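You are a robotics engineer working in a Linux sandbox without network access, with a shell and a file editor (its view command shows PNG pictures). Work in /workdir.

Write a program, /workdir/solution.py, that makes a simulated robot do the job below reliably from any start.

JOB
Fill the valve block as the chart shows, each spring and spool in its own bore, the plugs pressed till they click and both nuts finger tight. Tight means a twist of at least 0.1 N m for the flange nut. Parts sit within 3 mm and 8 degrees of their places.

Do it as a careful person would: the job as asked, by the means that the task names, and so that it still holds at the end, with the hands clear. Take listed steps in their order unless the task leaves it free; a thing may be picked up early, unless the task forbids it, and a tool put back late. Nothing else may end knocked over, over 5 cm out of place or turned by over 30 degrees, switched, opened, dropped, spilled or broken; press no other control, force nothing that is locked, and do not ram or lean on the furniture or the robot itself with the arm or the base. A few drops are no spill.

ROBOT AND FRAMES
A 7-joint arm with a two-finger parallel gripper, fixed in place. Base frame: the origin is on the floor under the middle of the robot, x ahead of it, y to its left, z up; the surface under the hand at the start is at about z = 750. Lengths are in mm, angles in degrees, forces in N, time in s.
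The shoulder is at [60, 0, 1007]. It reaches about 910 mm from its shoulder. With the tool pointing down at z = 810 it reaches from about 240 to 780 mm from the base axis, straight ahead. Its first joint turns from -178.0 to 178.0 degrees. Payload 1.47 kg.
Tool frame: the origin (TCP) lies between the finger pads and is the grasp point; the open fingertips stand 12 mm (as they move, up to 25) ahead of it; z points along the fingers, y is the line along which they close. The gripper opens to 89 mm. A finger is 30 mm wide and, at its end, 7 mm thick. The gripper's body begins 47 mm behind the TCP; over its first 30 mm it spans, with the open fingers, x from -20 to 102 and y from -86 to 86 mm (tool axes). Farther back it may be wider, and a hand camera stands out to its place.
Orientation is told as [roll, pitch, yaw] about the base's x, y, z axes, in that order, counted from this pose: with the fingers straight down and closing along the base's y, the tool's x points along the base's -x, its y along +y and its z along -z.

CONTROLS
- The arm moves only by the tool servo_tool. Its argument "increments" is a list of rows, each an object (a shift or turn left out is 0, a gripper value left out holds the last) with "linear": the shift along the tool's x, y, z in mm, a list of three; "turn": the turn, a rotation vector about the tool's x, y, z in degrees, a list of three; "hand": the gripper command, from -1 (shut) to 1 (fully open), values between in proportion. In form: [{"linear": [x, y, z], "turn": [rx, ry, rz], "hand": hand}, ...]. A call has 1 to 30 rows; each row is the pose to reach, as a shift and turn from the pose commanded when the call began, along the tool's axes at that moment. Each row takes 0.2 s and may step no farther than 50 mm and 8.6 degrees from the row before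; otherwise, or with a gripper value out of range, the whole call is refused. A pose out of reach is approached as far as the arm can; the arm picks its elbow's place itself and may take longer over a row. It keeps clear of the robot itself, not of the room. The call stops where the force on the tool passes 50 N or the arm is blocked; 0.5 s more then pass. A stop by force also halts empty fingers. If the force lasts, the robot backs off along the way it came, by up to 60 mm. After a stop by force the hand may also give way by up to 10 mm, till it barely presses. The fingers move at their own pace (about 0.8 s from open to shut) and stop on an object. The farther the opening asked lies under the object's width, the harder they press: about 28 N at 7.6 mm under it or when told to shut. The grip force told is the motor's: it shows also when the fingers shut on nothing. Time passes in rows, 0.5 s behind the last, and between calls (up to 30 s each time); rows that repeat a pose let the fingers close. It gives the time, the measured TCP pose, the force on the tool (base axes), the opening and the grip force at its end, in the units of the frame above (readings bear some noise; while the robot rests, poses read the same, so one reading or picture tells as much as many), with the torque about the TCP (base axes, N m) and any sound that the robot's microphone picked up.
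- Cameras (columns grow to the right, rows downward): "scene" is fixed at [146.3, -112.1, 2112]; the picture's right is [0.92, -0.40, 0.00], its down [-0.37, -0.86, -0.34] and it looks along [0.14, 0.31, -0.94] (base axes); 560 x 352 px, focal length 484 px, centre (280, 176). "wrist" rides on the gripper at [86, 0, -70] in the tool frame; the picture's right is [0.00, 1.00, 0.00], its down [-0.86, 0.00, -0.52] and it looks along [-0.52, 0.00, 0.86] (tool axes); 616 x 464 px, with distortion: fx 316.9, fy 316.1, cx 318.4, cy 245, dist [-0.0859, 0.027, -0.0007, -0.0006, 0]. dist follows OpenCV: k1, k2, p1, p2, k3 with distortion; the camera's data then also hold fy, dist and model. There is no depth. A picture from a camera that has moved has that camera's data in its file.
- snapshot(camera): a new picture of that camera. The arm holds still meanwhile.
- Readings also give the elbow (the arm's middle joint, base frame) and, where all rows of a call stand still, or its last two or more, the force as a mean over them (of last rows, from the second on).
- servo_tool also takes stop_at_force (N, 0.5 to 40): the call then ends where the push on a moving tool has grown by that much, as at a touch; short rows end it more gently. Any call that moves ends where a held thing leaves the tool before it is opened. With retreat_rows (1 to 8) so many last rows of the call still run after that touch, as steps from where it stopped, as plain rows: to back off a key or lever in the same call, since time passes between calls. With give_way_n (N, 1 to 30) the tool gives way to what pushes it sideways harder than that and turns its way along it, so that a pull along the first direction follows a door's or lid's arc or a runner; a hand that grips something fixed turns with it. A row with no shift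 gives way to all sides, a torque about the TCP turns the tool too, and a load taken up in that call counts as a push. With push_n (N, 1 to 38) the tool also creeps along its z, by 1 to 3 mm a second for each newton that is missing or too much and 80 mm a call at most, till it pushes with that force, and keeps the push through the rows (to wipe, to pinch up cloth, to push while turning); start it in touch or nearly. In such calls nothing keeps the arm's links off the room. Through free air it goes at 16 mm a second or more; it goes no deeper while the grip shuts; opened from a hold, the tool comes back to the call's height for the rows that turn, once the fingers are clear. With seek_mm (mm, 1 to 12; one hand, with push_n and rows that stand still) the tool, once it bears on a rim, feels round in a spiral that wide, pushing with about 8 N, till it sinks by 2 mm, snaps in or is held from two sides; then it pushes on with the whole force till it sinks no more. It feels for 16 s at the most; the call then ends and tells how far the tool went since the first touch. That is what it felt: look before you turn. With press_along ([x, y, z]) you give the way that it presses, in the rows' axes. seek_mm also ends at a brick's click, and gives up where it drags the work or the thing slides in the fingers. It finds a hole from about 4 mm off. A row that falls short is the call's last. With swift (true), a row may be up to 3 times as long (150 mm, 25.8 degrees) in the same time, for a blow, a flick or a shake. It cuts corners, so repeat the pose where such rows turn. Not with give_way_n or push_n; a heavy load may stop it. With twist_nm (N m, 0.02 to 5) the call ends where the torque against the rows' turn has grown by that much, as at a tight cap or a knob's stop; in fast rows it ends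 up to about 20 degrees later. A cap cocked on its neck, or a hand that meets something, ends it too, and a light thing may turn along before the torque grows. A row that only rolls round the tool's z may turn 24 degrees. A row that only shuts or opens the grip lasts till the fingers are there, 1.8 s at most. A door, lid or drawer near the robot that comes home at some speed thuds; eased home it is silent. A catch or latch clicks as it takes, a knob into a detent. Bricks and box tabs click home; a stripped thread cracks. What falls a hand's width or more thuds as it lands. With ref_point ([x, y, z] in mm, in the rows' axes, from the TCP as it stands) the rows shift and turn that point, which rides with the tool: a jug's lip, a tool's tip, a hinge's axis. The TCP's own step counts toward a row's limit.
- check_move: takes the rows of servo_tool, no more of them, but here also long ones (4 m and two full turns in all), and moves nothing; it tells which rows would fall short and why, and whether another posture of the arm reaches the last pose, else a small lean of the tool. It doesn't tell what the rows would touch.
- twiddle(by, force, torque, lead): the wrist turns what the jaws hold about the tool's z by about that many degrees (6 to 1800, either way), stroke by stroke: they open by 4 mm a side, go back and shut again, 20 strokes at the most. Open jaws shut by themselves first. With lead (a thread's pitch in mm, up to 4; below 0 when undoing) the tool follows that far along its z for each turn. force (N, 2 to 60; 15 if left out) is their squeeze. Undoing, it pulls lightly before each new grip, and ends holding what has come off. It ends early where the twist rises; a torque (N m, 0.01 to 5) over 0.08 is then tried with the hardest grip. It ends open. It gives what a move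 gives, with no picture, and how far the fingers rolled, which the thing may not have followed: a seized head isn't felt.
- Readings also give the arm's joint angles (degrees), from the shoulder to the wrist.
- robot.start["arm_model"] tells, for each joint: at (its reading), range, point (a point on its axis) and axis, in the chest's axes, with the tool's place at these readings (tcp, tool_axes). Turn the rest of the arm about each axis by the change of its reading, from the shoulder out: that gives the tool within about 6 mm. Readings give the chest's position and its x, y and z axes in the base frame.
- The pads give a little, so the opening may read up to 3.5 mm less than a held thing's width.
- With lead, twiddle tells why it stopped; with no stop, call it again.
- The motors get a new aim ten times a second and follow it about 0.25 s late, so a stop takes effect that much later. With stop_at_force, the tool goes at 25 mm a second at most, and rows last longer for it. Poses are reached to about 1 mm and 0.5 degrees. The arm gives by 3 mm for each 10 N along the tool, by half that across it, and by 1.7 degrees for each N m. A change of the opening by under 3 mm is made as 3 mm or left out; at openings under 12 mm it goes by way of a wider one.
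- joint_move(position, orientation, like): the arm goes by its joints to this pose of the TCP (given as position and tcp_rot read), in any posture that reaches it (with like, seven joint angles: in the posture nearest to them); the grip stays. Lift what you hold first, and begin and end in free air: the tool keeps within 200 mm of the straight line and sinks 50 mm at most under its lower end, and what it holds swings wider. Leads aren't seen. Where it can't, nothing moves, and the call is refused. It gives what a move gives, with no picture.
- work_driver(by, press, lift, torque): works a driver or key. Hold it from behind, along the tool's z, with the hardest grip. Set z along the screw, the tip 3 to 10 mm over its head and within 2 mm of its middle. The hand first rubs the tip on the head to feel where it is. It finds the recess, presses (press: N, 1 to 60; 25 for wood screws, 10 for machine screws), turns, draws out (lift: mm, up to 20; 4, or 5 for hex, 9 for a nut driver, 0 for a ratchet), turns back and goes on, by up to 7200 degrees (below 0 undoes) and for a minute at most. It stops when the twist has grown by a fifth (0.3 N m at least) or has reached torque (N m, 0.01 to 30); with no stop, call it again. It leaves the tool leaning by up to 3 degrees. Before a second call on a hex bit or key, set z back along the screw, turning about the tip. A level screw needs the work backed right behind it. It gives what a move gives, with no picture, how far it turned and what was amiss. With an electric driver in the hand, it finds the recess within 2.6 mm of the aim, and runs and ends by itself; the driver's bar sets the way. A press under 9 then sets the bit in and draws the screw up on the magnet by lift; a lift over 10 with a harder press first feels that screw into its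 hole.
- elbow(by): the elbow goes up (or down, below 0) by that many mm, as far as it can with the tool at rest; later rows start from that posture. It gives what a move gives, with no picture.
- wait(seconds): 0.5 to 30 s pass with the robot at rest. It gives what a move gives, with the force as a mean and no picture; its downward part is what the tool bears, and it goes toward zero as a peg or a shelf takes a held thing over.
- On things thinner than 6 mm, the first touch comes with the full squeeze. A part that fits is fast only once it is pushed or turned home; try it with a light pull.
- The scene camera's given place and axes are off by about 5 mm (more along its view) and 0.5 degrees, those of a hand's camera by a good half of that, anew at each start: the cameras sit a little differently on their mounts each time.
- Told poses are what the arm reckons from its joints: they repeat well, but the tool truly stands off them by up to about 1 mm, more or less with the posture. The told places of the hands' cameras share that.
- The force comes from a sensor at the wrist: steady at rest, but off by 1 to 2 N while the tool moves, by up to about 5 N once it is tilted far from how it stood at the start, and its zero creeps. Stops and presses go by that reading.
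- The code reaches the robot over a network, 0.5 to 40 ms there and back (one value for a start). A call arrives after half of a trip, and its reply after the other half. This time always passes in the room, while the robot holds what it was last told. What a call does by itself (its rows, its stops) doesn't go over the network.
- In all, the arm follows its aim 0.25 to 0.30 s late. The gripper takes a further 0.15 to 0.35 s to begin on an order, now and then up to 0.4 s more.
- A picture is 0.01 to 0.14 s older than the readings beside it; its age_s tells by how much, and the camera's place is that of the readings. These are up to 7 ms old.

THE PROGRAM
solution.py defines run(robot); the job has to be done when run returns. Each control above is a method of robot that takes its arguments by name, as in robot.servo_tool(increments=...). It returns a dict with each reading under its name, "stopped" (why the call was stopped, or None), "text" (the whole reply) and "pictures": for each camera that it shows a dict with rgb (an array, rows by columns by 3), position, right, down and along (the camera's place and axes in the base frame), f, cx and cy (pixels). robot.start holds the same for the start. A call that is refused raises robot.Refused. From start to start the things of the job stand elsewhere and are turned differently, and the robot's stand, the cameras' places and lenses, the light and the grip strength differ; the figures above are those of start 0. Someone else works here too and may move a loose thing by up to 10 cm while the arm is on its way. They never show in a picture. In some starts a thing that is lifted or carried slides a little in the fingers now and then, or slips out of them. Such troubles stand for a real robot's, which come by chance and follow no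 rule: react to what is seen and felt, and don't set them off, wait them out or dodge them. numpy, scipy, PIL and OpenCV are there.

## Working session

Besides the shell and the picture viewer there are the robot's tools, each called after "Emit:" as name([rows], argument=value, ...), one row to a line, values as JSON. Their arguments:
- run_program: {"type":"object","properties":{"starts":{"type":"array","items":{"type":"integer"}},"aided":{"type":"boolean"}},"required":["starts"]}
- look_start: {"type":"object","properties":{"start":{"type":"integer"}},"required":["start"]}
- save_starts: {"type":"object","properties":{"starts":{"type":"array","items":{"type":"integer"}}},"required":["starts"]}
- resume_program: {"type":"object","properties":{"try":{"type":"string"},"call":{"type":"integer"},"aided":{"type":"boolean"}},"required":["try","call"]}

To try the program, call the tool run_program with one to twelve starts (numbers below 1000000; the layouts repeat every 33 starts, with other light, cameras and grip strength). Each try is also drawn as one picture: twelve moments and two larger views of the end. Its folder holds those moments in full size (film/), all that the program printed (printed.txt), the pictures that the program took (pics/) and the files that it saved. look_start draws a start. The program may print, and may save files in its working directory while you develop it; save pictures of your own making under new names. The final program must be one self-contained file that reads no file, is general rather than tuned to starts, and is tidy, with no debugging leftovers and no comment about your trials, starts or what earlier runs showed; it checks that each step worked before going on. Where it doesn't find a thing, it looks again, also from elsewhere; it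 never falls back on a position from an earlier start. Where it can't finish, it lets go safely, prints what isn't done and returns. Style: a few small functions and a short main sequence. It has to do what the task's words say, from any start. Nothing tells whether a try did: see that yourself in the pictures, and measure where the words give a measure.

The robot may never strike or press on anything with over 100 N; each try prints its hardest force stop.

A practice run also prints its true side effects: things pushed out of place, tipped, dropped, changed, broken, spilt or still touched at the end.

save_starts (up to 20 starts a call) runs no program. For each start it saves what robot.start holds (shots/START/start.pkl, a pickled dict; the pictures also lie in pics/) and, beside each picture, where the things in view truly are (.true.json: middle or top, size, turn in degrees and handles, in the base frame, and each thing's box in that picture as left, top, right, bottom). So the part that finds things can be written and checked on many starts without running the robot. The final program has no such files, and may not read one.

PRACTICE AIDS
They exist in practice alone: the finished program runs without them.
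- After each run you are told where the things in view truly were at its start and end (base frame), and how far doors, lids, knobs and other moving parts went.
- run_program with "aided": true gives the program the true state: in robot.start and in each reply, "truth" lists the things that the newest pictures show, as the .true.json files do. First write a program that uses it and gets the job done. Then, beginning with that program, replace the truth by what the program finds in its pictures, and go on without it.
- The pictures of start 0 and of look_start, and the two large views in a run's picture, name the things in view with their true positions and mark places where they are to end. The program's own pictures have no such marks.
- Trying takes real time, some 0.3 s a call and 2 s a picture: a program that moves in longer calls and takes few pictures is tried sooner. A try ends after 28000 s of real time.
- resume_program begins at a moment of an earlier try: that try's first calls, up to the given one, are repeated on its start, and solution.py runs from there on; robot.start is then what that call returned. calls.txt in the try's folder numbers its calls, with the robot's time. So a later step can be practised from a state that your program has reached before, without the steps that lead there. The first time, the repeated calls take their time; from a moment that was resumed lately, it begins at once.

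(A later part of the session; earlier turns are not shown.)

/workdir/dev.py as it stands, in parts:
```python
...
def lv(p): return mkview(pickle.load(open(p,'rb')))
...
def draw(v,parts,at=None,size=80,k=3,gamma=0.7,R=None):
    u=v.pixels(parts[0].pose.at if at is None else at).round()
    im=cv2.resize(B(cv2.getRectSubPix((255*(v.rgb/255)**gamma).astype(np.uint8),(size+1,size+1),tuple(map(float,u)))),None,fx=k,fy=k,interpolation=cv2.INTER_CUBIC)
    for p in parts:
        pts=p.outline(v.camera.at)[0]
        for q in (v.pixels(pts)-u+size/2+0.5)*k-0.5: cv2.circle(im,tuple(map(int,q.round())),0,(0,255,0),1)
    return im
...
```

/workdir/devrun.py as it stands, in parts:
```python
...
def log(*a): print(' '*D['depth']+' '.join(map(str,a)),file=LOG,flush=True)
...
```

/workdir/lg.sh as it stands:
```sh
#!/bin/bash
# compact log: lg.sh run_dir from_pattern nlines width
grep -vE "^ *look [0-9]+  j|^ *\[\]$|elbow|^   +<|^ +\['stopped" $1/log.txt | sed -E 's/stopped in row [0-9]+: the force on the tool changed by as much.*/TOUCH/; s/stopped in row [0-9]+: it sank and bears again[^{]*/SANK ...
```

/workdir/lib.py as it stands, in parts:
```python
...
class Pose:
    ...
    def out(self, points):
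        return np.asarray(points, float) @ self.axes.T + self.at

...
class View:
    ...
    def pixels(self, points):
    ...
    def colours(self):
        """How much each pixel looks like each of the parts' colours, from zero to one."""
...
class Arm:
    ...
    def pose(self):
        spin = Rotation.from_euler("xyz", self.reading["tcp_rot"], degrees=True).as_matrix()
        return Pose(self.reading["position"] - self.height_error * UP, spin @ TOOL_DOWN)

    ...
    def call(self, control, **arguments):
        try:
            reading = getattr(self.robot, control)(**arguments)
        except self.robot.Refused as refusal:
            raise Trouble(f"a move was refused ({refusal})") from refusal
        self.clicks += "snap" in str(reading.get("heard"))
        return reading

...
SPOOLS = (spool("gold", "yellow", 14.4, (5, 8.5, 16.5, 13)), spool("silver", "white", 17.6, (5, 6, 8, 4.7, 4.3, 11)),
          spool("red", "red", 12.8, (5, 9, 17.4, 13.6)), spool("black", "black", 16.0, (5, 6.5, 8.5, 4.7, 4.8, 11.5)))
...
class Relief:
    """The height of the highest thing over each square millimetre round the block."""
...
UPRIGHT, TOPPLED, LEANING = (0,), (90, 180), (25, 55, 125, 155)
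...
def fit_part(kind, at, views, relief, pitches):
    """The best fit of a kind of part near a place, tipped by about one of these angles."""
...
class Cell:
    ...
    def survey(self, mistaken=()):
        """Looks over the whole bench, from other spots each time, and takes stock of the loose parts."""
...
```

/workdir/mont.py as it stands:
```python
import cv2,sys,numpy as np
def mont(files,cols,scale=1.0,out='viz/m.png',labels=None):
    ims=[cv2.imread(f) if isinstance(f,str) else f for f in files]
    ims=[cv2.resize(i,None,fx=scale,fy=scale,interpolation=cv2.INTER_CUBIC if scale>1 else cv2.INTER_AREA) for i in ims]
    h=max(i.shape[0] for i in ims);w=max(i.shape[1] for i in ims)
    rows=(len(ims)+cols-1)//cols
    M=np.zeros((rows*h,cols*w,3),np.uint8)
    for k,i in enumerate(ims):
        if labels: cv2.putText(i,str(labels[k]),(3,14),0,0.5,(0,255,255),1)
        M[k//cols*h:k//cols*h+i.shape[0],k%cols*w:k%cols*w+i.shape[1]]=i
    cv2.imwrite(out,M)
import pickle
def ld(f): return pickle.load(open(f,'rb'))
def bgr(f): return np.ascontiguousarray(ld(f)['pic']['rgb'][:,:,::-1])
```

Emit:
run_program(starts=[18,19,20,24,25,28], aided=true)

```text
start 18: the program ran to its end; ended at 1250 s after 686 calls; force stops 0; side effects: none; picture: runs/020_start18/film.png
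truly, at the start (base frame, mm): purple spring middle [330.0, 536.0, 757.0], turned -108.0 degrees; blue spring middle [583.0, 313.0, 763.0], turned 135.0 degrees; silver spool middle [277.0, 443.0, 769.0], turned 76.0 degrees; yellow spring middle [330.0, 500.0, 760.0], turned -13.0 degrees; red spool middle [304.0, 394.0, 772.0], turned 12.0 degrees; green spring middle [441.0, 574.0, 762.0], turned -34.0 degrees; black spool middle [602.0, 209.0, 770.0], turned 176.0 degrees; retaining bar middle [742.0, 156.0, 764.0], turned -45.0 degrees; bore plug middle [660.0, 80.0, 760.0], turned -10.0 degrees; bore plug middle [573.0, 253.0, 760.0], turned 173.0 degrees; bore plug middle [858.0, 213.0, 760.0], turned -179.0 degrees; bore plug middle [637.0, 131.0, 760.0], turned -89.0 degrees; flange nut middle [566.0, 360.0, 755.0], turned -87.0 degrees; flange nut middle [740.0, 235.0, 755.0], turned -148.0 degrees
truly, at the end (base frame, mm): silver spool middle [623.0, 380.0, 804.0], turned 39.0 degrees; yellow spring middle [482.0, 268.0, 756.0], turned -57.0 degrees; red spool middle [304.0, 394.0, 772.0], turned 12.0 degrees; green spring middle [441.0, 574.0, 762.0], turned -34.0 degrees; black spool middle [602.0, 209.0, 770.0], turned 176.0 degrees; retaining bar middle [742.0, 156.0, 764.0], turned -45.0 degrees; bore plug middle [660.0, 80.0, 760.0], turned -10.0 degrees; bore plug middle [573.0, 253.0, 760.0], turned 173.0 degrees; bore plug middle [858.0, 213.0, 760.0], turned -179.0 degrees; bore plug middle [637.0, 131.0, 760.0], turned -89.0 degrees; flange nut middle [566.0, 360.0, 755.0], turned -87.0 degrees; flange nut middle [740.0, 235.0, 755.0], turned -148.0 degrees
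truly, parts that move: blue mailer right inner wall turns from 90 (shut) to 0 (open) degrees: 0 at the start, 0 to 0 on the way, 0 at the end
Mishap: the yellow spring slipped out of the fingers.
Mishap: there is no way to bring the yellow spring to its place.
Mishap: there is no way to bring the yellow spring to its place.
Mishap: there is no way to bring the yellow spring to its place.
Mishap: there is no way to bring the yellow spring to its place.
Stopped: the yellow spring could not be fitted. Not done: yellow spring in bore 3, red spool in bore 3, green spring in bore 4, black spool in bore 4, plug in bore 1, plug in bore 2, plug in bore 3, plug in bore 4, bar on the studs, nut 1, nut 2.

start 19: the program ran to its end; ended at 2067 s after 1395 calls; force stops 0; side effects: none; picture: runs/020_start19/film.png
truly, at the start (base frame, mm): purple spring middle [395.0, 308.0, 761.0], turned 131.0 degrees; gold spool middle [172.0, 484.0, 771.0], turned 36.0 degrees; blue spring middle [361.0, 295.0, 763.0], turned 127.0 degrees; silver spool middle [431.0, 607.0, 769.0], turned -170.0 degrees; yellow spring middle [436.0, 318.0, 760.0], turned 71.0 degrees; red spool middle [475.0, 353.0, 772.0], turned 75.0 degrees; green spring middle [269.0, 384.0, 762.0], turned -142.0 degrees; black spool middle [286.0, 481.0, 770.0], turned 40.0 degrees; retaining bar middle [636.0, 191.0, 764.0], turned -45.0 degrees; bore plug middle [523.0, 178.0, 760.0], turned -103.0 degrees; bore plug middle [733.0, 168.0, 760.0], turned 42.0 degrees; bore plug middle [448.0, 251.0, 760.0], turned 139.0 degrees; bore plug middle [502.0, 312.0, 760.0], turned 113.0 degrees; flange nut middle [648.0, 414.0, 755.0], turned -144.0 degrees; flange nut middle [428.0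, 405.0, 755.0], turned 148.0 degrees
truly, at the end (base frame, mm): retaining bar middle [504.0, 315.0, 752.0], turned -46.0 degrees; bore plug middle [543.0, 390.0, 836.0], turned -71.0 degrees; bore plug middle [492.0, 441.0, 836.0], turned 163.0 degrees; bore plug middle [569.0, 365.0, 836.0], turned -77.0 degrees; bore plug middle [518.0, 416.0, 836.0], turned 51.0 degrees; flange nut middle [648.0, 414.0, 755.0], turned -144.0 degrees; flange nut middle [421.0, 399.0, 755.0], turned 148.0 degrees
truly, parts that move: blue mailer right inner wall turns from 90 (shut) to 0 (open) degrees: 0 at the start, 0 to 0 on the way, 0 at the end
Mishap: the silver spool slipped out of the fingers.
Mishap: the red spool slipped out of the fingers.
Mishap: the red spool slipped out of the fingers.
Mishap: the black spool slipped out of the fingers.
Mishap: there is no way to take hold of the black spool.
Mishap: the fingers met something on their way to the black spool.
Mishap: the bore plug slipped out of the fingers.
Mishap: the bore plug slipped out of the fingers.
Mishap: the retaining bar slipped out of the fingers.
Mishap: the retaining bar slipped out of the fingers.
Mishap: there is no way to take hold of the retaining bar.
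Mishap: there is no way to take hold of the retaining bar.
Mishap: there is no way to take hold of the retaining bar.
Stopped: the retaining bar could not be fitted. Not done: bar on the studs, nut 1, nut 2.

start 20: the program ran to its end; ended at 993 s after 678 calls; force stops 0; side effects: valve spring2 on the floor; picture: runs/020_start20/film.png
truly, at the start (base frame, mm): purple spring middle [630.0, -1.0, 761.0], turned 142.0 degrees; gold spool middle [415.0, 261.0, 771.0], turned -96.0 degrees; blue spring middle [415.0, 225.0, 763.0], turned 19.0 degrees; silver spool middle [689.0, 105.0, 769.0], turned -30.0 degrees; red spool middle [472.0, 249.0, 772.0], turned 49.0 degrees; green spring middle [379.0, 284.0, 762.0], turned 69.0 degrees; black spool middle [492.0, 206.0, 770.0], turned -89.0 degrees; retaining bar middle [535.0, -65.0, 764.0], turned -90.0 degrees; bore plug middle [686.0, 267.0, 760.0], turned -86.0 degrees; bore plug middle [412.0, 164.0, 760.0], turned 175.0 degrees; bore plug middle [425.0, 36.0, 760.0], turned -171.0 degrees; bore plug middle [708.0, -154.0, 760.0], turned -97.0 degrees; flange nut middle [607.0, -41.0, 755.0], turned -41.0 degrees; flange nut middle [559.0, 196.0, 755.0], turned -4.0 degrees; pinion pin middle [470.0, -294.0, 772.0], turned -90.0 degrees; pinion pin middle [470.0, -338.0, 772.0], turned -90.0 degrees
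truly, at the end (base frame, mm): red spool middle [472.0, 249.0, 772.0], turned 49.0 degrees; green spring middle [379.0, 284.0, 762.0], turned 69.0 degrees; black spool middle [492.0, 206.0, 770.0], turned -89.0 degrees; retaining bar middle [535.0, -65.0, 764.0], turned -90.0 degrees; bore plug middle [686.0, 267.0, 760.0], turned -86.0 degrees; bore plug middle [412.0, 164.0, 760.0], turned 175.0 degrees; bore plug middle [425.0, 36.0, 760.0], turned -171.0 degrees; bore plug middle [708.0, -154.0, 760.0], turned -97.0 degrees; flange nut middle [607.0, -41.0, 755.0], turned -41.0 degrees
truly, parts that move: blue mailer right inner wall turns from 90 (shut) to 0 (open) degrees: 0 at the start, 0 to 0 on the way, 0 at the end
Mishap: the gold spool slipped out of the fingers.
Mishap: the fingers missed the blue spring.
Mishap: the blue spring slipped out of the fingers.
Mishap: the yellow spring slipped out of the fingers.
Mishap: the fingers met something on their way to the yellow spring.
Mishap: the yellow spring is no longer where it was.
Mishap: the fingers met something on their way to the yellow spring.
Mishap: the fingers met something on their way to the yellow spring.
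Stopped: the yellow spring could not be fitted. Not done: yellow spring in bore 3, red spool in bore 3, green spring in bore 4, black spool in bore 4, plug in bore 1, plug in bore 2, plug in bore 3, plug in bore 4, bar on the studs, nut 1, nut 2.

start 24: the program ran to its end; ended at 2663 s after 1563 calls; force stops 0; side effects: none; picture: runs/020_start24/film.png
truly, at the start (base frame, mm): purple spring middle [136.0, 483.0, 761.0], turned -18.0 degrees; gold spool middle [388.0, 443.0, 771.0], turned -161.0 degrees; blue spring middle [255.0, 339.0, 763.0], turned 144.0 degrees; silver spool middle [408.0, 275.0, 769.0], turned -145.0 degrees; yellow spring middle [653.0, 207.0, 760.0], turned 44.0 degrees; red spool middle [333.0, 529.0, 772.0], turned 82.0 degrees; green spring middle [372.0, 203.0, 762.0], turned 167.0 degrees; black spool middle [466.0, 304.0, 770.0], turned -82.0 degrees; retaining bar middle [636.0, 120.0, 764.0], turned -45.0 degrees; bore plug middle [519.0, 437.0, 760.0], turned -111.0 degrees; bore plug middle [608.0, 30.0, 760.0], turned 10.0 degrees; bore plug middle [745.0, 161.0, 760.0], turned -46.0 degrees; bore plug middle [685.0, -45.0, 760.0], turned 152.0 degrees; flange nut middle [422.0, 207.0, 755.0], turned 43.0 degrees; seal kit middle [156.0, 594.0, 759.0], turned 41.0 degrees
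truly, at the end (base frame, mm): retaining bar middle [531.0, 332.0, 849.0], turned -45.0 degrees; flange nut middle [474.0, 389.0, 857.0], turned 39.0 degrees
truly, parts that move: blue mailer right inner wall turns from 90 (shut) to 0 (open) degrees: 0 at the start, 0 to 0 on the way, 0 at the end; blue mailer right wall top turns from 90 (shut) to 0 (open) degrees: 0 at the start, 0 to 0 on the way, 0 at the end; blue mailer right back ear turns from 90 (shut) to 0 (open) degrees: 0 at the start, 0 to 0 on the way, 0 at the end; blue mailer right front ear turns from 90 (shut) to 0 (open) degrees: -0 at the start, -0 to -0 on the way, -0 at the end; blue mailer right outer wall turns from 90 (shut) to 0 (open) degrees: -0 at the start, -0 to -0 on the way, -0 at the end; blue mailer right lid wing turns from 90 (shut) to 0 (open) degrees: 0 at the start, 0 to 0 on the way, 0 at the end
Mishap: the gold spool slipped out of the fingers.
Mishap: the silver spool slipped out of the fingers.
Mishap: the yellow spring slipped out of the fingers.
Mishap: the red spool slipped out of the fingers.
Mishap: the bore plug slipped out of the fingers.
Mishap: the bore plug slipped out of the fingers.
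Mishap: the bore plug slipped out of the fingers.
Mishap: the bore plug slipped out of the fingers.
Mishap: the bore plug slipped out of the fingers.
Mishap: the retaining bar slipped out of the fingers.
Mishap: the flange nut slipped out of the fingers.
The valve block is filled, its plugs have clicked and both nuts are tight.

start 25: the program ran to its end; ended at 1202 s after 858 calls; force stops 0; side effects: none; picture: runs/020_start25/film.png
truly, at the start (base frame, mm): purple spring middle [250.0, 442.0, 757.0], turned -14.0 degrees; gold spool middle [371.0, 430.0, 771.0], turned -72.0 degrees; blue spring middle [378.0, 232.0, 763.0], turned 96.0 degrees; silver spool middle [380.0, 498.0, 769.0], turned 16.0 degrees; yellow spring middle [470.0, 163.0, 760.0], turned -39.0 degrees; red spool middle [265.0, 290.0, 772.0], turned 64.0 degrees; green spring middle [227.0, 349.0, 762.0], turned -98.0 degrees; black spool middle [305.0, 569.0, 770.0], turned -65.0 degrees; retaining bar middle [672.0, 85.0, 764.0], turned -45.0 degrees; bore plug middle [469.0, 283.0, 760.0], turned -28.0 degrees; bore plug middle [699.0, 188.0, 760.0], turned 32.0 degrees; bore plug middle [661.0, 295.0, 760.0], turned -94.0 degrees; bore plug middle [537.0, 143.0, 760.0], turned 26.0 degrees; flange nut middle [423.0, 156.0, 755.0], turned -70.0 degrees; flange nut middle [561.0, 45.0, 755.0], turned -135.0 degrees; seal kit middle [191.0, 559.0, 759.0], turned 41.0 degrees
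truly, at the end (base frame, mm): gold spool middle [528.0, 335.0, 802.0], turned -167.0 degrees; silver spool middle [90.0, -175.0, 55.0], turned 87.0 degrees; yellow spring middle [470.0, 163.0, 760.0], turned -39.0 degrees; red spool middle [265.0, 290.0, 772.0], turned 64.0 degrees; green spring middle [227.0, 349.0, 762.0], turned -98.0 degrees; black spool middle [305.0, 569.0, 770.0], turned -65.0 degrees; retaining bar middle [672.0, 85.0, 764.0], turned -45.0 degrees; bore plug middle [469.0, 283.0, 760.0], turned -28.0 degrees; bore plug middle [699.0, 188.0, 760.0], turned 32.0 degrees; bore plug middle [661.0, 295.0, 760.0], turned -94.0 degrees; bore plug middle [537.0, 143.0, 760.0], turned 26.0 degrees; flange nut middle [423.0, 156.0, 755.0], turned -70.0 degrees; flange nut middle [561.0, 45.0, 755.0], turned -135.0 degrees
truly, parts that move: blue mailer right inner wall turns from 90 (shut) to 0 (open) degrees: 0 at the start, 0 to 0 on the way, 0 at the end; blue mailer right lid wing turns from 90 (shut) to 0 (open) degrees: 0 at the start, 0 to 0 on the way, 0 at the end; blue mailer right back ear turns from 90 (shut) to 0 (open) degrees: 0 at the start, 0 to 0 on the way, 0 at the end
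Mishap: the gold spool slipped out of the fingers.
Mishap: the blue spring slipped out of the fingers.
Mishap: the silver spool slipped out of the fingers.
Mishap: the silver spool slipped out of the fingers.
Mishap: the silver spool was not found.
Mishap: the silver spool was not found.
Mishap: the silver spool was not found.
Stopped: the silver spool could not be fitted. Not done: silver spool in bore 2, yellow spring in bore 3, red spool in bore 3, green spring in bore 4, black spool in bore 4, plug in bore 1, plug in bore 2, plug in bore 3, plug in bore 4, bar on the studs, nut 1, nut 2.

start 28: the program ran to its end; ended at 1044 s after 712 calls; force stops 0; side effects: none; picture: runs/020_start28/film.png
truly, at the start (base frame, mm): purple spring middle [405.0, 445.0, 761.0], turned 63.0 degrees; gold spool middle [450.0, 221.0, 771.0], turned -72.0 degrees; blue spring middle [495.0, 521.0, 763.0], turned 86.0 degrees; silver spool middle [460.0, 59.0, 769.0], turned -157.0 degrees; yellow spring middle [705.0, 476.0, 760.0], turned -118.0 degrees; red spool middle [612.0, 318.0, 772.0], turned 96.0 degrees; green spring middle [528.0, 246.0, 762.0], turned 176.0 degrees; black spool middle [415.0, 364.0, 770.0], turned -69.0 degrees; retaining bar middle [535.0, -65.0, 764.0], turned -90.0 degrees; bore plug middle [671.0, 156.0, 760.0], turned 26.0 degrees; bore plug middle [804.0, -121.0, 760.0], turned 55.0 degrees; bore plug middle [409.0, -138.0, 760.0], turned -104.0 degrees; bore plug middle [632.0, 2.0, 760.0], turned -12.0 degrees; flange nut middle [442.0, -82.0, 755.0], turned -80.0 degrees
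truly, at the end (base frame, mm): red spool middle [612.0, 318.0, 772.0], turned 96.0 degrees; green spring middle [528.0, 246.0, 762.0], turned 176.0 degrees; black spool middle [415.0, 364.0, 770.0], turned -69.0 degrees; retaining bar middle [535.0, -65.0, 764.0], turned -90.0 degrees; bore plug middle [671.0, 156.0, 760.0], turned 26.0 degrees; bore plug middle [409.0, -138.0, 760.0], turned -104.0 degrees; flange nut middle [442.0, -82.0, 755.0], turned -80.0 degrees; flange nut middle [509.0, 170.0, 755.0], turned -25.0 degrees
truly, parts that move: blue mailer right inner wall turns from 90 (shut) to 0 (open) degrees: 0 at the start, 0 to 0 on the way, 0 at the end; blue mailer right wall top turns from 90 (shut) to 0 (open) degrees: 0 at the start, 0 to 0 on the way, 0 at the end; blue mailer right front ear turns from 90 (shut) to 0 (open) degrees: -0 at the start, -0 to -0 on the way, -0 at the end; blue mailer right outer wall turns from 90 (shut) to 0 (open) degrees: -0 at the start, -0 to -0 on the way, -0 at the end
Mishap: the gold spool slipped out of the fingers.
Mishap: the silver spool slipped out of the fingers.
Mishap: the yellow spring slipped out of the fingers.
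Mishap: the yellow spring was not found.
Mishap: the fingers met something on their way to the yellow spring.
Mishap: the fingers met something on their way to the yellow spring.
Mishap: the fingers met something on their way to the yellow spring.
Stopped: the yellow spring could not be fitted. Not done: yellow spring in bore 3, red spool in bore 3, green spring in bore 4, black spool in bore 4, plug in bore 1, plug in bore 2, plug in bore 3, plug in bore 4, bar on the studs, nut 1, nut 2.
```

```bash
cd /workdir && cat > ev.sh <<'E'
#!/bin/bash
# events after the n-th last CHAOS matching $2
./lg.sh $1 "$2" 2000 260 | grep -E "CHAOS|lc ->|take\(|TROUBLE|survey|lower -> [0-9]*[2-9]\.|find_on" | sed -E 's/take\( <[^>]*> /take /; s/survey.*/survey/; s/\) call.*//; s/^ +//; s/<(\w+) \w+ /<\1 /' | uniq | head -${3:-12} | cut -c1-130
E
chmod +x ev.sh; echo == 18; ./ev.sh runs/020_start18 "CHAOS yellow" 9; echo == 19;  ./ev.sh runs/020_start19 "CHAOS black" 16; ./ev.sh runs/020_start19 "CHAOS retain" 9; echo == 20; ./ev.sh runs/020_start20 "CHAOS yellow" 14; grep -B6 -m1 "missed" runs/020_start20/log.txt | cut -c1-200;  echo == 25; ./ev.sh runs/020_start25 "CHAOS silver" 9; echo == 28;  ./ev.sh runs/020_start28 "CHAOS yellow" 22
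```

```text
== 18
CHAOS yellow spring 14 16 [17.9 -0.3 51. ]
TROUBLE the yellow spring slipped out of the fingers
lower -> 3.80
survey
lc -> <yellow [ 71.6 -91.5 -78. ] ax0.00 s0.70 err[-0.1 0.1 -0.5]t90>
take <move c0.4 lean 0/0 side 119/78 grip 0,-4 goal [ -39.9 -180. -78. ]>
lc -> <yellow [ -40.4 -179.9 -78. ] ax-0.00 s0.76 err[-0.9 0.7 0. ]t90>
take <move c0.4 lean 0/0 side 79/78 grip 0,-4 goal [ -39.9 -180. -78. ]>
lc -> <yellow [ -40.5 -179.5 -78. ] ax0.00 s0.77 err[-0.6 0.1 -0. ]t90>
== 19
CHAOS black spool 11 19 [-76.1 -33.7 73.9]
TROUBLE the black spool slipped out of the fingers
lower -> 4.00
survey
lc -> None
survey
find_on_block -> <black [ 9.4 -6.5 9.2] ax-0.12 s0.17 err[102.2 -26. 85.7]t90>
survey
lc -> <black [ 541.7 -140.4 -63.5] ax-1.00 s0.52 err[ 384.1 -497.1 13. ]t90>
TROUBLE there is no way to take hold of the black spool
lower -> 3.90
lc -> None
survey
lc -> <black [-80.9 -61.1 -76. ] ax0.00 s0.36 err[-0.2 -0.9 0.5]t90>
take <move c4.3 lean 8/8 side 68/57 grip -14,-3 goal [ 230.2 -189.9 -76. ]>
lower -> 2.50
CHAOS retaining bar 0 13 [214.1 -96.6 -42.7]
TROUBLE the retaining bar slipped out of the fingers
survey
lc -> <retaining [219.5 -86.8 -69.5] ax1.00 s1.10 err[ 1.1 -1.4 0. ]t0>
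take <move c0.5 lean 0/0 side -1/0 grip 0,-10 goal [ 0. 0. 23.5]>
TROUBLE the retaining bar slipped out of the fingers
survey
lc -> <retaining [ 43.5 -80.7 -81.5] ax1.00 s1.07 err[ 0.9 -0.7 0. ]t180>
TROUBLE there is no way to take hold of the retaining bar
== 20
CHAOS yellow spring 3 16 [-236.7 -186.1 66. ]
TROUBLE the yellow spring slipped out of the fingers
lower -> 4.20
survey
find_on_block -> <yellow [-54.6 -0.7 4.8] ax0.12 s0.32>
survey
lc -> <yellow [482.9 -45.8 -69.4] ax0.93 s0.39>
take <move c4.5 lean 15/38 side 61/105 grip -16,3 goal [18. 0. -1.]>
lower -> 2.57
TROUBLE the fingers met something on their way to the yellow spring
lower -> 4.20
lc -> <yellow [485.8 -42.7 -68.2] ax0.83 s0.37>
take <move c3.0 lean 34/0 side 52/105 grip 0,3 goal [18. 0. -1.]>
TROUBLE the yellow spring is no longer where it was
  look 44  j [ 14  -1  41 -59]
 look_closely -> <blue spring [ -65.5 -194.4  -71. ] ax1.00 s0.84 err[-0.1  0.2  0. ]t0>
 first_move -> <move c1.9 lean 0/0 side 120/105 grip 0,6 goal [-18.  -0.  -4.]>
 take( <blue spring [ -65.5 -194.4  -71. ] ax1.00 s0.84 err[-0.1  0.2  0. ]t0> <move c1.9 lean 0/0 side 120/105 grip 0,6 goal [-18.  -0.  -4.]>) call 261 t386
  look 45  j [13 -1 40  3]
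  lower -> -0.35
  TROUBLE the fingers missed the blue spring
== 25
CHAOS silver spool 16 27 [ 259.1 -198.5 66. ]
TROUBLE the silver spool slipped out of the fingers
lower -> 4.10
survey
find_on_block -> <silver [-23.8 -18.3 9.4] ax0.03 s0.26 err[445.2 475.8 788.9]t90>
survey
lc -> None
survey
lc -> None
== 28
CHAOS yellow spring 8 17 [-132.3 64.8 66. ]
TROUBLE the yellow spring slipped out of the fingers
lower -> 4.10
survey
find_on_block -> <yellow [-53.1 5.5 6.6] ax0.00 s0.31 err[-125.9 133. 81.6]t90>
survey
find_on_block -> <yellow [26.5 22.1 4.2] ax-0.09 s0.25 err[-109.3 53.4 79.2]t90>
survey
find_on_block -> <yellow [-52.8 3.4 6. ] ax0.00 s0.27>
TROUBLE the yellow spring was not found
lower -> 4.10
survey
lc -> <yellow [483. -46.9 -70.3] ax0.85 s0.38>
take <move c4.1 lean 5/38 side 67/105 grip -16,3 goal [18. -0. -1.]>
lower -> 2.92
TROUBLE the fingers met something on their way to the yellow spring
lower -> 4.00
lc -> <yellow [483.7 -43.6 -70.9] ax0.91 s0.34>
take <move c2.9 lean 25/0 side -36/105 grip 0,3 goal [18. -0. -1.]>
lower -> 8.09
TROUBLE the fingers met something on their way to the yellow spring
lower -> 4.00
```

```bash
cd /workdir && for f in runs/018_start*/log.txt runs/019*/log.txt runs/020*/log.txt; do grep -E "left the|leaves|slipped from|lost|dropped" $f | grep servo | cut -c1-230 | sed "s|^|${f:5:11} |"; done; grep -c thud runs/018*/log.txt | tr '\n' ' '; grep -B4 -m1 "TROUBLE" runs/018_start22/log.txt | cut -c1-300
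```

```text
018_start16  . servo_tool {} [ 69.  -64.4  63.1] [-1.7, 0.3, -0.1] [-0.05, -0.26, -0.01] gap 0.0 stopped in row 6: the held thing left the tool; the commanded pose is now the measured one  
018_start21  . servo_tool {} [-35.4 -56.9  83.3] [0.4, -0.4, -0.1] [0.07, 0.06, 0.0] gap 0.0 stopped in row 24: the held thing left the tool; the commanded pose is now the measured one {'heard': 'thud'} 
018_start21  . servo_tool {} [ 172.  -140.2   16.7] [0.8, 0.0, 0.3] [0.06, 0.1, -0.01] gap 0.0 stopped in row 5: the held thing left the tool; the commanded pose is now the measured one  
018_start21  . servo_tool {} [ 16.9 -99.1  42.1] [0.0, 0.0, 0.2] [0.05, -0.02, -0.01] gap 0.0 stopped in row 11: the held thing left the tool; the commanded pose is now the measured one  
018_start22  . servo_tool {} [45.4 65.6 65.5] [1.2, -0.3, 0.2] [0.02, 0.18, -0.01] gap 0.0 stopped in row 6: the held thing left the tool; the commanded pose is now the measured one  
018_start22  . servo_tool {} [  -5.2 -147.4   66.4] [0.4, -0.1, 0.1] [0.0, 0.07, 0.01] gap 0.0 stopped in row 16: the held thing left the tool; the commanded pose is now the measured one {'heard': 'thud'} 
018_start26   . servo_tool {} [-387.7  -58.2  -11.8] [0.1, -0.1, 0.1] [0.01, 0.02, 0.0] gap 0.0 stopped in row 6: the held thing left the tool; the commanded pose is now the measured one  
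018_start6/  . servo_tool {} [ 16.2 -79.8  24.2] [0.5, 0.2, 0.2] [-0.02, 0.06, -0.01] gap 0.0 stopped in row 5: the held thing left the tool; the commanded pose is now the measured one  
019_start17    . servo_tool {} [  70.1 -148.5   66.3] [-0.5, -0.8, -1.0] [0.16, -0.12, 0.08] gap 0.0 stopped in row 20: the held thing left the tool; the commanded pose is now the measured one  
020_start19    . servo_tool {} [  27.2 -131.4   66.2] [-0.7, -1.0, 0.1] [0.09, -0.06, -0.05] gap 0.0 stopped in row 5: the held thing left the tool; the commanded pose is now the measured one  
020_start19  . servo_tool {} [ -4.  -58.9  54.5] [0.8, 0.1, 0.2] [-0.03, 0.12, -0.02] gap 0.0 stopped in row 10: the held thing left the tool; the commanded pose is now the measured one  
020_start24  . servo_tool {} [ -42.  -150.8   42.6] [0.5, 0.7, 0.7] [-0.12, 0.08, -0.02] gap 0.0 stopped in row 6: the held thing left the tool; the commanded pose is now the measured one  
020_start24  . servo_tool {} [   8.3 -159.5   62.5] [0.3, 0.2, 1.5] [0.01, 0.05, -0.03] gap 0.0 stopped in row 13: the held thing left the tool; the commanded pose is now the measured one  
020_start25  . servo_tool {} [-260.8  -43.1   66. ] [-0.3, -0.3, 0.7] [0.05, -0.05, -0.01] gap 0.0 stopped in row 7: the held thing left the tool; the commanded pose is now the measured one {'heard': 'thud'} 
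runs/018_start12/log.txt:0 runs/018_start14/log.txt:0 runs/018_start16/log.txt:0 runs/018_start21/log.txt:1 runs/018_start22/log.txt:1 runs/018_start23/log.txt:0 runs/018_start26/log.txt:1 runs/018_start3/log.txt:0 runs/018_start31/log.txt:0 runs/018_start4/log.txt:0 runs/018_start6/log.txt:0 runs/018_start9/log.txt:0  take( <silver spool [ 58.1  78.9 -64.5] ax1.00 s0.71 err[0.4 0.5 0. ]t0> <move c1.3 lean 0/0 side 45/90 grip 0,10 goal [-18.    0.   -7.5]>) call 225 t370
  look 41  j [ 0  0 62 40]
  lower -> -0.54
 . servo_tool {} [45.4 65.6 65.5] [1.2, -0.3, 0.2] [0.02, 0.18, -0.01] gap 0.0 stopped in row 6: the held thing left the tool; the commanded pose is now the measured one  
 TROUBLE the silver spool slipped out of the fingers
```

```bash
cd /workdir && cat > t27.py <<'E'
from dev import *
import re
cases=[]
for f in sorted(glob.glob('runs/0[12][0689]_start*/log.txt')):
    ns=[]
    for l in open(f):
        if m:=re.match(r' *look (\d+)',l): ns.append(int(m.group(1)))
        m=re.search(r'look_closely -> <black spool \[(.*?)\] ax(\S+) s(\S+) err\[(.*?)\]t(\d+)',l)
        if m and abs(float(m.group(2)))<0.5 and int(m.group(5))==90: cases.append((float(m.group(3)),f[:-8],ns[-2:],np.array(m.group(1).split(),float)))
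cases.sort(key=lambda c:c[0])
if __name__=='__main__':
  rows=[]
  for s,d,ns,at in cases[:5]:
    b,H=pickle.load(open(d+'/map.pkl','rb'));blk=Pose(**b);R=Relief(blk,H.astype(np.float32))
    vs=[lv(f'{d}/v{n:03d}.pkl') for n in ns];f=fit_part(SPOOLS[3],blk.out(at),vs,R,TOPPLED);print(d,s,f.score)
    r=[]
    for v in vs:
        u=tuple(map(float,v.pixels(f.pose.at).round()))
        r.append(draw(v,[],at=f.pose.at,size=100,k=2))
        r.append(cv2.cvtColor(cv2.resize((cv2.getRectSubPix(v.colours['black'],(101,101),u)*255).astype(np.uint8),None,fx=2,fy=2),cv2.COLOR_GRAY2BGR))
    rows.append(np.vstack(r))
  cv2.imwrite('viz/m.png',np.hstack(rows))
E
python t27.py
```

```text
runs/020_start19 0.34 0.34541366843100363
runs/018_start12 0.36 0.35983886809508026
runs/020_start19 0.36 0.35620646006043916
runs/018_start12 0.38 0.3966579327171406
runs/020_start19 0.41 0.415615501600709
```

View /workdir/viz/m.png

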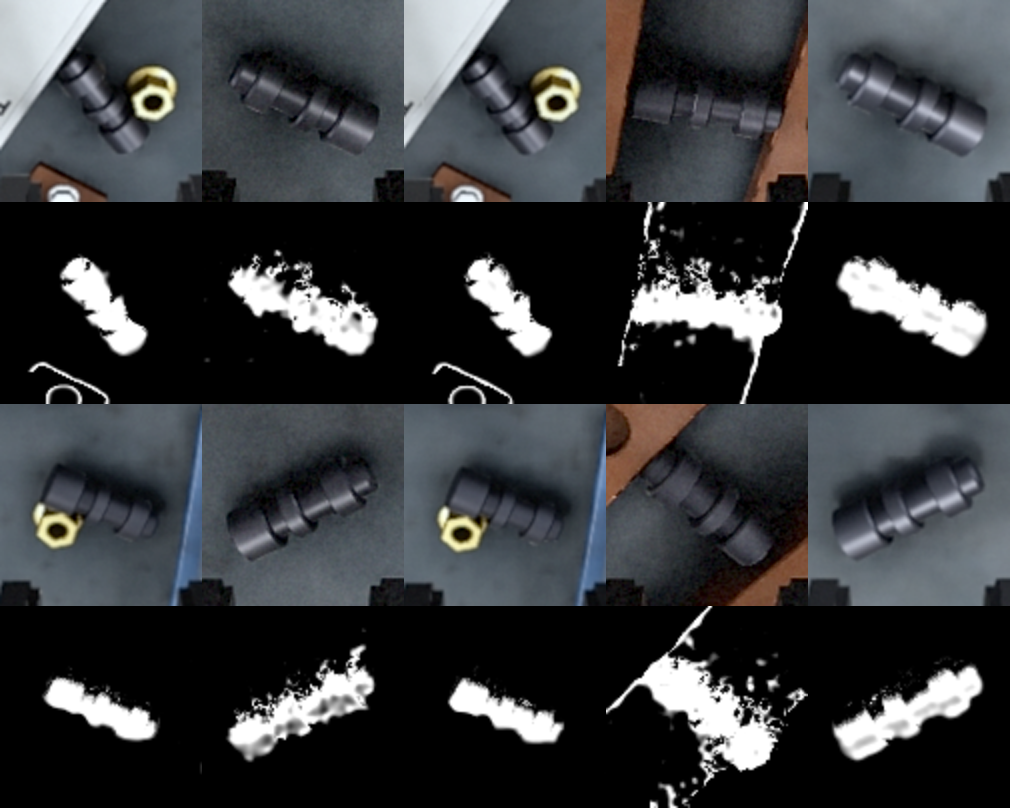

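```bash
cd /workdir && ls && wc -l src/*.py && cat build.sh mk.sh && cat src/a_geom.py src/a_hand.py
```

```text
base.py
blk.py
build.sh
cam.py
chaos.py
dev.py
devrun.py
e1.py
e2.py
e3.py
ev.sh
exp1.py
exp2.py
exp3.py
exp4.py
exp5.py
exp6.py
exp7.py
insp.py
lg.sh
lib.py
mk.sh
mont.py
pics
runs
shots
sol016.py
solution.py
src
src_015
src_018
st.py
start0
sub.py
t1.py
t10.py
t11.py
t12.py
t13.py
t14.py
t15.py
t16.py
t17.py
t18.py
t19.py
t2.py
t20.py
t21.py
t22.py
t23.py
t24.py
t25.py
t26.py
t27.py
t3.py
t4.py
t5.py
t6.py
t6r.py
t7.py
t8.py
t9.py
tr.py
viz
  109 src/a_geom.py
   37 src/a_hand.py
  101 src/a_view.py
   72 src/b_block.py
  156 src/c_arm.py
  133 src/d_parts.py
   92 src/e_bench.py
  171 src/f_find.py
  173 src/g_plan.py
  171 src/h_cell.py
  112 src/h_handle.py
  204 src/h_job.py
 1531 total
#!/bin/bash
cd /workdir; cat src/a_geom.py src/a_hand.py src/a_view.py src/b_*.py src/c_*.py src/d_*.py src/e_*.py src/f_*.py src/g_*.py src/h_*.py 2>/dev/null > lib.py
#!/bin/bash
cd /workdir; ./build.sh
(cat lib.py; echo 'TRACE_ARGS="drop_in set_plug lay_bar start_nut set_down take move_aside free_hand"; TRACE_RES="look_closely first_move nudged_ check_bore press_plug check_bar tighten_nut seen_height feel_bore find_on_block held_part"'; cat devrun.py $1) > solution.py
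python -m pyflakes lib.py 2>/dev/null; python -c "import ast;ast.parse(open('/workdir/solution.py').read())"
"""Fills the valve block: springs, spools, plugs, retaining bar and nuts.

Lengths are in mm, angles in degrees, forces in N. Everything is located in the wrist camera's
pictures, by fitting the known shapes of the parts and fixtures to them.
"""
import colorsys
import contextlib
import copy
import itertools
from collections import Counter
from dataclasses import dataclass, replace
from functools import cached_property, lru_cache

import cv2
import numpy as np
from scipy.ndimage import map_coordinates
from scipy.optimize import least_squares, linear_sum_assignment
from scipy.spatial.transform import Rotation

UP = np.array([0.0, 0.0, 1.0])
TABLE_Z = 750.0
TOOL_DOWN = np.diag([-1.0, 1.0, -1.0])
SHOULDER = np.array([60.0, 0.0, 1007.0])
CAMERA_AT = np.array([86.0, 0.0, -70.0])
CAMERA_SLANT = 31.2


class Trouble(Exception):
    """A step that could not be done."""


# ---------------------------------------------------------------- geometry

def unit(v):
    return v / np.linalg.norm(v, axis=-1, keepdims=True)


def turn(vector):
    """The rotation matrix of a rotation vector."""
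    return Rotation.from_rotvec(vector, degrees=True).as_matrix()


def rotvec(matrix):
    return Rotation.from_matrix(matrix).as_rotvec(degrees=True)


def swing(a, b):
    """The shortest rotation vector that turns direction a into direction b."""
    axis = np.cross(a, b)
    size = np.linalg.norm(axis)
    return axis / max(size, 1e-9) * np.degrees(np.arctan2(size, np.dot(a, b)))


def wrap(angle):
    return (angle + 180.0) % 360.0 - 180.0


def heading(angle):
    angle = np.radians(angle)
    return np.stack([np.cos(angle), np.sin(angle), 0.0 * angle], -1)


def bearing(v):
    return np.degrees(np.arctan2(v[1], v[0]))


def grid(*ticks):
    return np.array(list(itertools.product(*ticks)), float)


def ramp(value, low, high):
    return np.clip((value - low) / (high - low), 0.0, 1.0)


def tool_axes(camera_side, lean=0.0):
    """The tool with its camera toward a bearing, the fingers leaning out toward that side."""
    return turn(UP * (camera_side + 180.0)) @ turn([0.0, lean, 0.0]) @ TOOL_DOWN


@dataclass
class Pose:
    at: np.ndarray
    axes: np.ndarray

    def out(self, points):
        return np.asarray(points, float) @ self.axes.T + self.at

    def into(self, points):
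        return (np.asarray(points, float) - self.at) @ self.axes

    def shifted(self, by):
        return Pose(self.at + by, self.axes)

    def turned(self, by):
        return Pose(self.at, turn(by) @ self.axes)


def to_polar(pose):
    """Radius, bearing, height, lean (two numbers) and roll of a tool pose, seen from the shoulder."""
    arm = pose.at - SHOULDER
    axes = turn(-UP * bearing(arm)) @ pose.axes
    lean = swing(-UP, axes[:, 2])
    roll = bearing(turn(-lean) @ axes[:, 0])
    return np.array([np.hypot(*arm[:2]), bearing(arm), pose.at[2], lean[0], lean[1], roll])


def from_polar(q):
    at = SHOULDER * [1, 1, 0] + q[0] * heading(q[1]) + q[2] * UP
    return Pose(at, turn(UP * q[1]) @ turn([q[3], q[4], 0.0]) @ tool_axes(q[5]))


# ---------------------------------------------------------------- the hand's shape

OPEN, SHUT = 88.8, 0.5
PLAY = 9.0
PAD_HALF = 15.0
# A finger's stretches, counted back from its tip: from, to, thickness and half width.
FINGER_STEPS = ((0, 8, 7, PAD_HALF), (8, 16, 10, PAD_HALF), (16, 30, 13, PAD_HALF), (30, 46, 19, PAD_HALF),
                (46, 54, 26, PAD_HALF), (54, 62, 38, PAD_HALF), (62, 105, 52, 9.0))
# The gripper's body, the box on its back, the camera and its strut, as ranges along the tool's axes.
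HAND_BOXES = (((-25, 25), (-51, 51), (-77, -46)), ((-31, 31), (-52, 52), (-110, -77)), ((-39, 39), (-54, 54), (-205, -110)),
              ((-59, -30), (-21, 21), (-125, -85)), ((75, 112), (-14, 14), (-103, -66)), ((30, 90), (-7, 7), (-128, -92)))
WRIST_RING = np.vstack([118.0 * heading(np.arange(0.0, 360.0, 10.0)) + UP * z for z in (-205, -250, -290)])


def tip_ahead(gap):
    """How far the fingertips stand ahead of the TCP at this opening."""
    return np.interp(gap, [0, 14, 22, 31, 44, 67, 89], [24.3, 24.8, 24.7, 24.4, 23.2, 19.3, 11.9])


def finger_boxes(gap, closing=0.0):
    """The room of the fingers, while they close by so much, as ranges along the tool's axes."""
    tip, inner = tip_ahead(gap), (gap - closing) / 2
    return [((-half, half), (side * inner, side * (gap / 2 + thick)), (tip - far, tip - near))
            for near, far, thick, half in FINGER_STEPS for side in (-1, 1)]


@lru_cache
def hand_points(gap):
    """Points on the skin of the fingers, the hand and the wrist, in the tool frame."""
    points = [WRIST_RING]
    for box in finger_boxes(gap, PLAY) + list(HAND_BOXES):
        spacing = 4.0 if box[2][1] > -20 else 8.0
        solid = grid(*[np.linspace(a, b, int(abs(b - a) / spacing) + 2) for a, b in box])
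        points.append(solid[np.any((solid == solid.min(0)) | (solid == solid.max(0)), 1)])
    return np.vstack(points)
```

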